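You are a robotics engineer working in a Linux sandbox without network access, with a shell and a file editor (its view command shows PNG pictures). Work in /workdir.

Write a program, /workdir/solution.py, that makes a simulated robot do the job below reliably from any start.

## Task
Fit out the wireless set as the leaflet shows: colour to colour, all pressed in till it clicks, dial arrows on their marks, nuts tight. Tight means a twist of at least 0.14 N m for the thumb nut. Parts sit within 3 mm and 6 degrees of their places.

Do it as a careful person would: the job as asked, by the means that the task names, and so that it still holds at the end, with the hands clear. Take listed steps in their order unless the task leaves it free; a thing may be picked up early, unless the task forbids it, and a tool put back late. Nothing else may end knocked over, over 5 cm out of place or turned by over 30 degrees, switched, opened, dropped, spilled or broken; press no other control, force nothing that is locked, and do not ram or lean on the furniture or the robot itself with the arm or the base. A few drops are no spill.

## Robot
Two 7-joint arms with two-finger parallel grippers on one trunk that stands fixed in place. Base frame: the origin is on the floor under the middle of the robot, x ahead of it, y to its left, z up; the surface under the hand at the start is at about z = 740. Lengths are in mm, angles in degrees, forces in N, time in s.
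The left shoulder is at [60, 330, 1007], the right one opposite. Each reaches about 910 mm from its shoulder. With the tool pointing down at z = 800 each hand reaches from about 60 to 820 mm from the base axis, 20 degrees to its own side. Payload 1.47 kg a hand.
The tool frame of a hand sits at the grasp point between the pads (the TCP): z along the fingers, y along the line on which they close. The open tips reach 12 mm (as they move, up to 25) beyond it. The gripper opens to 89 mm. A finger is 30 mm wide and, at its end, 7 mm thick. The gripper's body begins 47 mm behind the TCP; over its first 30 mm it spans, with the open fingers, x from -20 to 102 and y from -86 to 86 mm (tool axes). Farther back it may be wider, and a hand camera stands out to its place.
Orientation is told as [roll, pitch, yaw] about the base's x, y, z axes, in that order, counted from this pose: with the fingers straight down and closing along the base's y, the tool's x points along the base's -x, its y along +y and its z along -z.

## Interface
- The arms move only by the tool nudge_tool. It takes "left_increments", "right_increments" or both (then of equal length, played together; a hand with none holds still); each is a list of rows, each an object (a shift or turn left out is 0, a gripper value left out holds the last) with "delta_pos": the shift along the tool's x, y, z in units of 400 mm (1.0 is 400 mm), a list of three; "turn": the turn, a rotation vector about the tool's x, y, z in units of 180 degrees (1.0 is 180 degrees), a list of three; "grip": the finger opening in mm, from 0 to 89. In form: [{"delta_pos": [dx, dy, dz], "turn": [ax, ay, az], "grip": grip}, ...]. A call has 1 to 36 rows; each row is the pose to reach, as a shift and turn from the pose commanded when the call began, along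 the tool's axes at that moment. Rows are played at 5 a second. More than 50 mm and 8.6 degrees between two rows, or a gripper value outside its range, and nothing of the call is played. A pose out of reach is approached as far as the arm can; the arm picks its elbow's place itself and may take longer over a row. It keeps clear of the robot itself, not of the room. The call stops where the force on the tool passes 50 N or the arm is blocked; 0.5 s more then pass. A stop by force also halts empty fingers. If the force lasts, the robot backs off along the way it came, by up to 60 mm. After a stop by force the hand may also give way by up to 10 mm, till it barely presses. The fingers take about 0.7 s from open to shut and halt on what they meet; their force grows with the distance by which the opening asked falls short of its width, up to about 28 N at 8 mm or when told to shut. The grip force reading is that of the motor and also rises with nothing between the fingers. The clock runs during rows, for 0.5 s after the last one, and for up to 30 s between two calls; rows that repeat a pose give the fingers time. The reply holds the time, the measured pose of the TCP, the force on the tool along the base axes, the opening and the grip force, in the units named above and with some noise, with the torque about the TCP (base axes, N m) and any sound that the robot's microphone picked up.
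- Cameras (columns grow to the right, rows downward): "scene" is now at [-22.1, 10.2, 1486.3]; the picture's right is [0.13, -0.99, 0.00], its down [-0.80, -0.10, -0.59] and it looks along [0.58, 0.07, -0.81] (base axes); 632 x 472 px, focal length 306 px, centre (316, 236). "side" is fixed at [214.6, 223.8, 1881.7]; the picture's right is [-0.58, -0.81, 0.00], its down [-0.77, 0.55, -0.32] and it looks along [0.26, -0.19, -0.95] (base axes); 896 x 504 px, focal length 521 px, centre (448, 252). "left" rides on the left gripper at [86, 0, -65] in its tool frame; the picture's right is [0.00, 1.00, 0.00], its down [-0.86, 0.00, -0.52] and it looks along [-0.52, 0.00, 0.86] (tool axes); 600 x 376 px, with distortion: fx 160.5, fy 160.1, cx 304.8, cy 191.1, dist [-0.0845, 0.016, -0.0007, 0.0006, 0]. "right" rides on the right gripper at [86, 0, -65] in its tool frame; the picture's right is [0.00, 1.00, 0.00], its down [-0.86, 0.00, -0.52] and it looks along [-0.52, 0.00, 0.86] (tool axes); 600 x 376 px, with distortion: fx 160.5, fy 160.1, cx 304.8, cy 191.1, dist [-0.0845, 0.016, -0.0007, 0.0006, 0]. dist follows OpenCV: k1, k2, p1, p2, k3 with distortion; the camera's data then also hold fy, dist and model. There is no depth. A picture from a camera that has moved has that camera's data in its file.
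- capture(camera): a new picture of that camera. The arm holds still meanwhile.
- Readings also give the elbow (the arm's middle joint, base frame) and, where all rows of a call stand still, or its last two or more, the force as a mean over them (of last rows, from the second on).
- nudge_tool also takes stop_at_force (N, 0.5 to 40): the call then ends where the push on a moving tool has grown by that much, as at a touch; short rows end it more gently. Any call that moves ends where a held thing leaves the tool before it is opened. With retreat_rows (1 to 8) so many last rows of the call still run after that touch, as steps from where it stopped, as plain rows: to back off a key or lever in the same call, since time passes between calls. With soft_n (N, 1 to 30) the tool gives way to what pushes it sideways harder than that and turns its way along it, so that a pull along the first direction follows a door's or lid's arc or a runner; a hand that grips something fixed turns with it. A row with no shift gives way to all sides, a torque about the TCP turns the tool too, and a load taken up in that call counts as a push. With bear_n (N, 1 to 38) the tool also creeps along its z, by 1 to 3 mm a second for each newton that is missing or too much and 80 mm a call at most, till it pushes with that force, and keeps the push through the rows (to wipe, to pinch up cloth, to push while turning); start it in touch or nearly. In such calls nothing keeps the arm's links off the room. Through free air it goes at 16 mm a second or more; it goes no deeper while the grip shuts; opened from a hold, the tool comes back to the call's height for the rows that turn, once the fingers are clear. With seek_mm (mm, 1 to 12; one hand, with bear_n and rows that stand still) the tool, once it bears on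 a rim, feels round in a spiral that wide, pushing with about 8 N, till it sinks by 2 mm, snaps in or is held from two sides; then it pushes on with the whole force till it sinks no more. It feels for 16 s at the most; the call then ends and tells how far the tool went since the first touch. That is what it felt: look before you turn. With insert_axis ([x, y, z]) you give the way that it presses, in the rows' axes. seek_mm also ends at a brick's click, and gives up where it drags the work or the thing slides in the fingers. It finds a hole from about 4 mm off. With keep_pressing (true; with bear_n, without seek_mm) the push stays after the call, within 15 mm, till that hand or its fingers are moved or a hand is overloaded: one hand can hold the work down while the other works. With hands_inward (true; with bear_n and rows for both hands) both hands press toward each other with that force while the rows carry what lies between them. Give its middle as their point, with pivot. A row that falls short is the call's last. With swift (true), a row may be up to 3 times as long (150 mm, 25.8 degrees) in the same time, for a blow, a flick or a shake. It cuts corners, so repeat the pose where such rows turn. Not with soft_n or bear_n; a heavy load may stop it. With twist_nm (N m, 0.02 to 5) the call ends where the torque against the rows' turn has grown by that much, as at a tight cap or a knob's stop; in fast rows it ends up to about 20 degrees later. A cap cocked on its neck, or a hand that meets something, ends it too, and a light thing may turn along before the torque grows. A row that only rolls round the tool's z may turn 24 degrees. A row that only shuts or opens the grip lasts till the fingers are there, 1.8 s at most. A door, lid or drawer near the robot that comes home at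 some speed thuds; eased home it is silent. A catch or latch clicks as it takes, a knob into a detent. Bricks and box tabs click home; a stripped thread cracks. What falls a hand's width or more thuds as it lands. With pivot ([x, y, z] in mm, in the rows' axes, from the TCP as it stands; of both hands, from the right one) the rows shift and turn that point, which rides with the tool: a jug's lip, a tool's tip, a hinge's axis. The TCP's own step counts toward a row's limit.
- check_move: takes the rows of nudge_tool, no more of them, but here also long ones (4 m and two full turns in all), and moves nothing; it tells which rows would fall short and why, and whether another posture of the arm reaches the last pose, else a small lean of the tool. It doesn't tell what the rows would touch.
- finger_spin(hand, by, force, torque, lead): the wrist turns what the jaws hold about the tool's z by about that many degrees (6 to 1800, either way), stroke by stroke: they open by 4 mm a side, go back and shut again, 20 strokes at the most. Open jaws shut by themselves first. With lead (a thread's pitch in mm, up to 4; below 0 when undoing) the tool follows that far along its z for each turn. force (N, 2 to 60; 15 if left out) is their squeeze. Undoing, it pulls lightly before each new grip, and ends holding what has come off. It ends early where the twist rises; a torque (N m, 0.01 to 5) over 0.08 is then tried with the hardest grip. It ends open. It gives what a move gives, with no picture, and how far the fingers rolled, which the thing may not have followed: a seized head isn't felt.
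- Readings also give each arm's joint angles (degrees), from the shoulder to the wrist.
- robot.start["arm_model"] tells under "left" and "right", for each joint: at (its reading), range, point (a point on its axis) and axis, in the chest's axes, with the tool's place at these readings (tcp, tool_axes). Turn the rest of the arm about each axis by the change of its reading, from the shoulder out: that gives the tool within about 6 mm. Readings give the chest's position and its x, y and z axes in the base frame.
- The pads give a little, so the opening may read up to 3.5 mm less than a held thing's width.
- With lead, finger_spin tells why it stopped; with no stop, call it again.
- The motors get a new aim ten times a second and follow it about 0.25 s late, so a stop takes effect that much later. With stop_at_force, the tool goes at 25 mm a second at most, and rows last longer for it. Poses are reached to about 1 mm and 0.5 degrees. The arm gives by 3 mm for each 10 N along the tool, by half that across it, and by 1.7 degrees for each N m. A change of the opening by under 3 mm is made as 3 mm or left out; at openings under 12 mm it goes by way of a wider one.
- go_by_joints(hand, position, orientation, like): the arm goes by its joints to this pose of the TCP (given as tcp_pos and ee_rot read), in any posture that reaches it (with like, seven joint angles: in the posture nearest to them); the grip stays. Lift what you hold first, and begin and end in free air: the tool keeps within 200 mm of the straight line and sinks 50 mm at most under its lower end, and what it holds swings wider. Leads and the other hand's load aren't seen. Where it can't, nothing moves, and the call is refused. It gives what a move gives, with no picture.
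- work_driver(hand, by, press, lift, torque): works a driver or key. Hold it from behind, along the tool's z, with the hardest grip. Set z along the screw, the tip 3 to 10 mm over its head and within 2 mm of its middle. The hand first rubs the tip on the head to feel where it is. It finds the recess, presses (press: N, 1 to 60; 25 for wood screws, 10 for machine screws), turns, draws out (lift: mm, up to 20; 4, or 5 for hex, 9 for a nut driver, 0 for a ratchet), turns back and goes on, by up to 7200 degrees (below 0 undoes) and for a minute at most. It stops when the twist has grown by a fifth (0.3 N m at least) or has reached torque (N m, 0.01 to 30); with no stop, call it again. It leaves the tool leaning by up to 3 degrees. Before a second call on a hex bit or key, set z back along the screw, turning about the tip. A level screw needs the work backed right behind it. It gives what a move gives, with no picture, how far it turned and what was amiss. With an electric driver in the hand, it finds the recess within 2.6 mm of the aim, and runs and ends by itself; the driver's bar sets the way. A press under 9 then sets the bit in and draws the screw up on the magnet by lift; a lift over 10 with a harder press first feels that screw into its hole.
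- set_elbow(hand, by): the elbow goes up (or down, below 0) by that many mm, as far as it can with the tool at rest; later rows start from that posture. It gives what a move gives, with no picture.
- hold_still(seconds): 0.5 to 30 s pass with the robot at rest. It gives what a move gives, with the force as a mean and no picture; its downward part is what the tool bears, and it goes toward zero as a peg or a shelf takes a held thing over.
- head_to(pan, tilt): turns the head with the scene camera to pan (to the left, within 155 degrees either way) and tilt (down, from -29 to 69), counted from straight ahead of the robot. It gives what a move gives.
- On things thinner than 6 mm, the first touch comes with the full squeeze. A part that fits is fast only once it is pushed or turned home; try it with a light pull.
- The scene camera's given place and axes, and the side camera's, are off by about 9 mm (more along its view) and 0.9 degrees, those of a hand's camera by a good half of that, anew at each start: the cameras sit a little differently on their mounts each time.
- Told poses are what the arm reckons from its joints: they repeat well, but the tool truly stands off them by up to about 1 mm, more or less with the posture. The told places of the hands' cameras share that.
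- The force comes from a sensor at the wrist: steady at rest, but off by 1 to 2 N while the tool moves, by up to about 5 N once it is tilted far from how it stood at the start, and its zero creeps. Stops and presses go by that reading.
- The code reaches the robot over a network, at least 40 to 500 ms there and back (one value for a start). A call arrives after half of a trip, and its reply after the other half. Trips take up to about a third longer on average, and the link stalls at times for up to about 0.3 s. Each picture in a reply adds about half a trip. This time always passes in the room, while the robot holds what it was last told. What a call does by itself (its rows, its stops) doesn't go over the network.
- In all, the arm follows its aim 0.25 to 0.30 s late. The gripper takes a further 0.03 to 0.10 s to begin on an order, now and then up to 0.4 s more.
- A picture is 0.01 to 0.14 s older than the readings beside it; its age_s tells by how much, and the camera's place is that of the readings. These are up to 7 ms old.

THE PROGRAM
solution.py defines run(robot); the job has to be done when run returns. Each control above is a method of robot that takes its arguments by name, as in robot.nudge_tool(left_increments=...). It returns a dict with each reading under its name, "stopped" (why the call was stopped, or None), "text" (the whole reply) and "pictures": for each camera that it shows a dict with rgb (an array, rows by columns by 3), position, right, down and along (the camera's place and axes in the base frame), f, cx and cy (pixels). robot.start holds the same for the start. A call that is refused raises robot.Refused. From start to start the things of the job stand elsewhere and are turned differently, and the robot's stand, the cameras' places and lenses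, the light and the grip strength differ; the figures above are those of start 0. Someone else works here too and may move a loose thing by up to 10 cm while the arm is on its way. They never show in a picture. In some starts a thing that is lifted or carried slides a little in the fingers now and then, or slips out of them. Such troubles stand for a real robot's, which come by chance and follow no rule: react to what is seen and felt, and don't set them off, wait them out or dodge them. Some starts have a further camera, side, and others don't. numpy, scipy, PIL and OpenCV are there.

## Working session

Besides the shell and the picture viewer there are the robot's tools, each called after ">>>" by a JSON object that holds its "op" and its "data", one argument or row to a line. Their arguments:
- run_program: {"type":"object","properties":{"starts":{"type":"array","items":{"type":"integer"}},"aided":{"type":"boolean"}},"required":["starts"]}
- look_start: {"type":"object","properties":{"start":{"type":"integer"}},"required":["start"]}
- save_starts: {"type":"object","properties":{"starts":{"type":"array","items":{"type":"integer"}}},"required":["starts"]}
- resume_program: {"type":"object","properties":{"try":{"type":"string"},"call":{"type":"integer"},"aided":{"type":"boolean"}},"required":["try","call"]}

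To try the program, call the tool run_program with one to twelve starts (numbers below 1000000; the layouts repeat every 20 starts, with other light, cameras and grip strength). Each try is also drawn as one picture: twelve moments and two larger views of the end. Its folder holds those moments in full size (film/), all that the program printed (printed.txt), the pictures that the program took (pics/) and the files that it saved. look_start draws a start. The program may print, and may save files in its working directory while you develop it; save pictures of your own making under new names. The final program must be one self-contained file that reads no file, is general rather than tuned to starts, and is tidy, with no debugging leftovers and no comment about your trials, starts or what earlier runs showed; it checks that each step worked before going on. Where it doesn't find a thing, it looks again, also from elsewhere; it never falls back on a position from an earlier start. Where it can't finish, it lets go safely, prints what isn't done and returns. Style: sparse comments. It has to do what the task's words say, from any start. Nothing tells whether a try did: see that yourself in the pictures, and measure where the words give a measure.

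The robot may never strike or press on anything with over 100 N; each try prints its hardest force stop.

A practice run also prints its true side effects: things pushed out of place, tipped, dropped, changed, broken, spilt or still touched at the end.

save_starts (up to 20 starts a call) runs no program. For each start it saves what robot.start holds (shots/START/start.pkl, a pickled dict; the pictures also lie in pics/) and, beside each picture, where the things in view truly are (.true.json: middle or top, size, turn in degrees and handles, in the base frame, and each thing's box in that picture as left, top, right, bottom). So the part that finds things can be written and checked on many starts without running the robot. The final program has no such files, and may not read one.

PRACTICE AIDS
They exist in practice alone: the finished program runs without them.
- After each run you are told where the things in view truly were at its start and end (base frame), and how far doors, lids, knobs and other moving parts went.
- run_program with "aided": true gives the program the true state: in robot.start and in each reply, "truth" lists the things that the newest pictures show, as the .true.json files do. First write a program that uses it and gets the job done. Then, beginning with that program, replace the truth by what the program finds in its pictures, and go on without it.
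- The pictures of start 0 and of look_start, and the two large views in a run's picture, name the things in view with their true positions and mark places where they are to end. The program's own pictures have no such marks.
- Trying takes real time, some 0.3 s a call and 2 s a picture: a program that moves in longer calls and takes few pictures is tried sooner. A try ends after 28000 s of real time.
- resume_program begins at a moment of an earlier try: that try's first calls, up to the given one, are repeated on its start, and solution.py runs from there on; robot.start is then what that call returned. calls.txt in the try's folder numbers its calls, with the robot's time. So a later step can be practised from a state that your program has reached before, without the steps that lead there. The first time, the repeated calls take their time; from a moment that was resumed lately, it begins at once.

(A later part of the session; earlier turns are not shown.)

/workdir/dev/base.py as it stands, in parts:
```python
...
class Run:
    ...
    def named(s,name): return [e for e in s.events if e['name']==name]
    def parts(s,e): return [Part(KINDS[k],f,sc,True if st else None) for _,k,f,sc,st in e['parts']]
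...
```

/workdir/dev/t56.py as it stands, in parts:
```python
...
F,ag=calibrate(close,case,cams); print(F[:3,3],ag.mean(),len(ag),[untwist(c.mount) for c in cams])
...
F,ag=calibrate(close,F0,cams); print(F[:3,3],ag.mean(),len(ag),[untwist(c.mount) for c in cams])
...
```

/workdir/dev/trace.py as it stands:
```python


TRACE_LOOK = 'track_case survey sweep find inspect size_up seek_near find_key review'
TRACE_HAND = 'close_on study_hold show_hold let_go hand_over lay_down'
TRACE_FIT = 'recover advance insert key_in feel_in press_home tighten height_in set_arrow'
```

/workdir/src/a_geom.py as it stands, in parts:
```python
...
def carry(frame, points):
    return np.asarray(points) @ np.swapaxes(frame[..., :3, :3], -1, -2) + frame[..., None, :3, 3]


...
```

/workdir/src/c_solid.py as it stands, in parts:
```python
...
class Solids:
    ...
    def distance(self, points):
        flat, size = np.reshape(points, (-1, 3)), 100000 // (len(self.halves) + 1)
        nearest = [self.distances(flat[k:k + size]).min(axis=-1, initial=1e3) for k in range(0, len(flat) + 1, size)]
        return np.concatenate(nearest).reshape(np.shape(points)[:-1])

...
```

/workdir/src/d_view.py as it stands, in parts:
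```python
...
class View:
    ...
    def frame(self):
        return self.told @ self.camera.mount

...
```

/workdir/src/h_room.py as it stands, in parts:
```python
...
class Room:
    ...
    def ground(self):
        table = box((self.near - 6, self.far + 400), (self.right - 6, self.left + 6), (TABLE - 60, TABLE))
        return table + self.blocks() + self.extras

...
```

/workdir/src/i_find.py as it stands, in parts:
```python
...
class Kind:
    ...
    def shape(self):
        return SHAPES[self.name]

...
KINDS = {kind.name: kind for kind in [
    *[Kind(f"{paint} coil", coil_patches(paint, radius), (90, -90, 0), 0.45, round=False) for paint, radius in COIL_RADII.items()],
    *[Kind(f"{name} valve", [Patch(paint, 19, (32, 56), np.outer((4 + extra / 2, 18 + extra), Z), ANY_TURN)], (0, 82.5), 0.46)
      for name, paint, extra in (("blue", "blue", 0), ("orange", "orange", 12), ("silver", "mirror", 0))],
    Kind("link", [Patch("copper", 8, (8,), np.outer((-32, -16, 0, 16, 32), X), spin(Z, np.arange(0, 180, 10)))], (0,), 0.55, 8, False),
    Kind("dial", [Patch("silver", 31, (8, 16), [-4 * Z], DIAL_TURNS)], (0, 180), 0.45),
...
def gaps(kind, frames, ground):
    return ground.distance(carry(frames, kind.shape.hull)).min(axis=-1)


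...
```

```bash
cd /workdir && sed -n '/^def match/,/^def fit_at/p' src/i_find.py; python - <<'EOF'
exec(open('/workdir/dev/base.py').read())
np.set_printoptions(precision=1,suppress=True)
r2=Run('022_start1006'); e=[e for e in r2.named('inspect') if 'cream' in e['args'][0][1]][-1]; F=e['after'][0][2]; k=KINDS['cream coil']
for n in ('021_start1006','022_start1006','016_start706'):
    r=Run(n); print(n,[(t[:3,3],np.degrees(np.arctan2(t[1,0],t[0,0])).round(1)) for t in r.room.trays], r.room.far)
    print('  gap to ground',gaps(k,F[None],r.room.ground()), 'holders',r.room.holders.distance(carry(F,k.shape.hull)).min(), 'stands',r.room.stands.distance(carry(F,k.shape.hull)).min())
    e=[e for e in r.named('inspect') if 'cream' in e['args'][0][1] and e['n0']>200][0]
    for p in r.parts(e):
        if p.frame is not None and np.linalg.norm((p.frame-F)[:3,3])<120: print('  ',p.kind.name,p.frame[:3,3],p.score)
EOF
grep -n "cream" runs/021_start1006/log.txt | grep "< size_up\|< inspect\|< find" | head -8 | cut -c1-200
```

```text
def match(kind, frames, views, cover, ground=None):
    """How well the views bear out each pose; less for one that floats above the ground or cuts into it."""
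    score = np.sqrt(edge_score(kind.shape, frames, views, cover, 0.3) * skin_score(kind.shape, frames, views, cover))
    if ground is None:
        return score
    gap = gaps(kind, frames, ground)
    return score / np.sqrt(1 + (np.minimum(gap + 0.7, 0) / 4) ** 2 + (np.maximum(gap - kind.raised - 1, 0) / 12) ** 2)


def belief(kind, frame, room):
    """How far a match counts in this pose: the leaflet's pictures and the valve sockets look like parts."""
    free = room.back.distance(frame[:3, 3]) > 0 and gaps(kind, frame, room.stands) > -8
    return 1.0 if free and POSTS.moved(room.case).distance(frame[:3, 3]) > -4 else 0.7


def best_views(views, place, cover, count):
    seeing = [view for view in views if view.shows(place[None] + 6 * Z, cover)[0]]
    return sorted(seeing, key=lambda view: np.linalg.norm(view.eye - place))[:count]


def hole_depth(frame, views, cover):
    """Above zero if the middle of a knob's underside looks darker than the ring about it, below zero if it looks plain."""
    middles, ring = carry(frame, np.r_[circle(6) * 1.2, [0 * Z]] - 11.3 * Z), carry(frame, circle(12) * 6.5 - 11.3 * Z)
    total = 0.0
    for view in views:
        facing = dot(unit(middles[-1] - view.eye), frame[:3, 2])
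        if facing > 0.4 and view.shows(middles - frame[:3, 2], cover).all():
            dark = np.percentile(view.tones(view.project(ring))[0], 30) - view.tones(view.project(middles))[0].min()
            total += np.clip(dark - 0.2, -0.2, 0.4) * (facing * 150 / np.linalg.norm(middles[-1] - view.eye)) ** 2
    return total


def polish(kind, frames, views, cover, ground):
    """The best pose near these or their reverses, free or resting squarely, and its match."""
    free = refine(kind.shape, np.r_[frames, frames @ kind.flip], views, (4, 3, 2, 1.5), cover)
    square = refine(kind.shape, settled(kind, free, ground), views, (3, 2, 1.5), cover, LEVEL)
    frames, props = np.r_[free, square], np.sum(ground.distances(carry(free, kind.shape.hull)).min(axis=1) < 2.5, axis=1)
    scores = match(kind, frames, views, cover, ground)
    pick = np.argmax(scores * np.r_[np.where(props > 1, 0.95, 0.8), np.ones(len(square))])
    best = frames[pick]
    if kind.name == "knob" and hole_depth(best @ REVERSE, views, cover) > hole_depth(best, views, cover):
        best = best @ REVERSE
    return best, scores[pick]


def fit_at(kind, patch, place, views, cover, ground):
021_start1006 [(array([ 513.5, -272.2,  756. ]), np.float64(178.8)), (array([520.1, 420.2, 756. ]), np.float64(179.2))] 681.3849499603575
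  gap to ground [0.] holders 243.81566 stands -12.695618
   cream coil [ 659.5 -112.1  749.5] 0.4201786975652263
022_start1006 [(array([ 513.6, -272.1,  756. ]), np.float64(178.9)), (array([519.4, 420.3, 756. ]), np.float64(179.2))] 680.6950059953472
  gap to ground [0.] holders 244.69719 stands 33.61841
   cream coil [ 660.  -112.5  749.5] 0.5994065239463433
016_start706 [(array([ 513.6, -272.7,  756. ]), np.float64(179.2)), (array([519.7, 420.8, 756. ]), np.float64(179.1))] 681.2011841260503
  gap to ground [0.] holders 244.29414 stands 33.61841
   cream coil [ 659.3 -111.7  749.5] 0.6198762934326539
76:  < size_up False <cream coil [696.1 456.6 782.8] z[-21  -3  98] x-0 s=0.18 | T-off [ -28.1 -577.6  -33.8] yaw=-59.0 tilt=90> cpu 0.9
89:   < find  [<cream coil [705.8 462.5 781.5] z[  0   0 100] x-1 s=0.34 | T-off [ -37.8 -583.5  -32.5] yaw=-59.0 tilt=90>] cpu 2.4
982: < size_up False <cream coil [705.8 462.5 781.5] z[  0   0 100] x-1 s=0.29 | T-off [ -37.8 -583.5  -32.5] yaw=-59.0 tilt=90> cpu 1.4
992: < find  [<cream coil [ 659.5 -112.1  749.5] z[-65  76   0] x66 s=0.42 | T-off [ 8.5 -8.9 -0.5] yaw=-59.0 tilt=90>] cpu 3.6
1372:  < size_up True <cream coil [ 659.6 -112.   749.5] z[-90  44   0] x37 s=0.52 | T-off [ 8.4 -9.  -0.5] yaw=-59.0 tilt=90> cpu 0.5
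1373: < inspect [v1018 v1021 v1024] <cream coil [ 659.6 -112.   749.5] z[-90  44   0] x37 s=0.52 | T-off [ 8.4 -9.  -0.5] yaw=-59.0 tilt=90> cpu 1.1
1406:  < size_up True <cream coil [ 660.  -112.1  749.5] z[-88  47   0] x40 s=0.50 | T-off [ 8.  -8.9 -0.5] yaw=-61.0 tilt=90> cpu 0.4
1407: < inspect [v1044 v1047 v1050] <cream coil [ 660.  -112.1  749.5] z[-88  47   0] x40 s=0.50 | T-off [ 8.  -8.9 -0.5] yaw=-61.0 tilt=90> cpu 0.9
```

```bash
cd /workdir && ls && wc -l src/*.py && cat mk.sh
```

```text
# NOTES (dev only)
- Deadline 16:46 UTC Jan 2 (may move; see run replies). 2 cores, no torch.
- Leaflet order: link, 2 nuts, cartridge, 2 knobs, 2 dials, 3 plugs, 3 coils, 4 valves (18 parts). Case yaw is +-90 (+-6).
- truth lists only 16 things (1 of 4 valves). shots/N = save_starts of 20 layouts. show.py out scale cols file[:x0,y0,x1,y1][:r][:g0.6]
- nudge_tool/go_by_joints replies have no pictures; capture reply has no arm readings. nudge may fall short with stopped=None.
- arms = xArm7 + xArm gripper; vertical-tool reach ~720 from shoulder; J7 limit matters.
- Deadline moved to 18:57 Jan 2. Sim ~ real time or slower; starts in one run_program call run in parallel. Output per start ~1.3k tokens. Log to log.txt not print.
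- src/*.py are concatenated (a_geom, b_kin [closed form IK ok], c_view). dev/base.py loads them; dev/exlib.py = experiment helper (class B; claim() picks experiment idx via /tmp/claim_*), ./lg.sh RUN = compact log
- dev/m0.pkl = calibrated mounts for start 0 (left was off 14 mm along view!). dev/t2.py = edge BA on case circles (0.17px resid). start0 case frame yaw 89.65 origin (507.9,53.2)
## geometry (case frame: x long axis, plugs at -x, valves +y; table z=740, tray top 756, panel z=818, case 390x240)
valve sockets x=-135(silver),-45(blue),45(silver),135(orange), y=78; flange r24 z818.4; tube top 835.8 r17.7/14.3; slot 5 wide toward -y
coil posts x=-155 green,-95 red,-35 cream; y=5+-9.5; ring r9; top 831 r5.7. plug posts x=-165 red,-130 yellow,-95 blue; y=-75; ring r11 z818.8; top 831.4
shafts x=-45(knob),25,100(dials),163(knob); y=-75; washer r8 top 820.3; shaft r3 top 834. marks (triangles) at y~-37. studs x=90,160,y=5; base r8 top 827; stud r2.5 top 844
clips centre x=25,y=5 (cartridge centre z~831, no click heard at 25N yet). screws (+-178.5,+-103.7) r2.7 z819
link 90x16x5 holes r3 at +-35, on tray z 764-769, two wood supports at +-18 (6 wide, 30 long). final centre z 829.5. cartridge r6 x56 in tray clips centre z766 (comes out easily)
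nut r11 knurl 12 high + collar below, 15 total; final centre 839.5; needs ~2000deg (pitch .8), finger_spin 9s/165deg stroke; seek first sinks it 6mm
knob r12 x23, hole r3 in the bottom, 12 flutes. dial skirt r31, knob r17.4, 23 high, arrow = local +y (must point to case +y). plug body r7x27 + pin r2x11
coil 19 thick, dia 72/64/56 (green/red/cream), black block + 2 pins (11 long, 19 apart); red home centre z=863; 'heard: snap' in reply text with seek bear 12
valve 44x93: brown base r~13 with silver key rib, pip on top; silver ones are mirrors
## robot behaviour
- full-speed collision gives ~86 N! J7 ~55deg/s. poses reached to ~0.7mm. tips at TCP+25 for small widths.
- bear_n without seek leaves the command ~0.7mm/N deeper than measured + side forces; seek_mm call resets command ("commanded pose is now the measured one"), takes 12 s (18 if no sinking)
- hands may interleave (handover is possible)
gripper (tool frame): pad 30 wide x37 long, 7 thick at tip(9 from 10 back); tip(w)=12+sqrt(55^2-(35.5-(89-w)/2)^2)-42; knuckle z -18..-45, y w/2-2..w/2+17; linkage corner z-50,y=w/2+40;
 body z<-47: y+-48, x+-20 widening to +-38 at z-140; camera = 20mm cube centred (91.7,0,-74.4) on a stalk => camera-low tilt up to ~42deg on a table, camera-high ~65
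all27.sh
all35.sh
dev
ds
ex1.py
fakeall.sh
lg.sh
lib0.py
lm.sh
mk.sh
pics
runs
runs_old
shots
show.py
solution.py
src
start0
v
   105 src/a_geom.py
    66 src/b_kin.py
    88 src/c_solid.py
   100 src/d_view.py
   146 src/e_case.py
   137 src/f_shape.py
    97 src/g_fit.py
   145 src/h_room.py
   234 src/i_find.py
   285 src/j_arm.py
   132 src/k_grasp.py
   194 src/l_plan.py
   363 src/m_look.py
   532 src/n_job.py
  2624 total
# mk.sh [SUBSETS expr | clean]
cd /workdir; rm -f /tmp/claim_*
cat src/*.py > solution.py
if [ "$1" != clean ]; then (cat dev/trace.py; echo "SUBSETS = ${1:-None}"; cat dev/wrap.py) >> solution.py; fi
python -c "import ast;ast.parse(open('solution.py').read())"; wc -l solution.py
```

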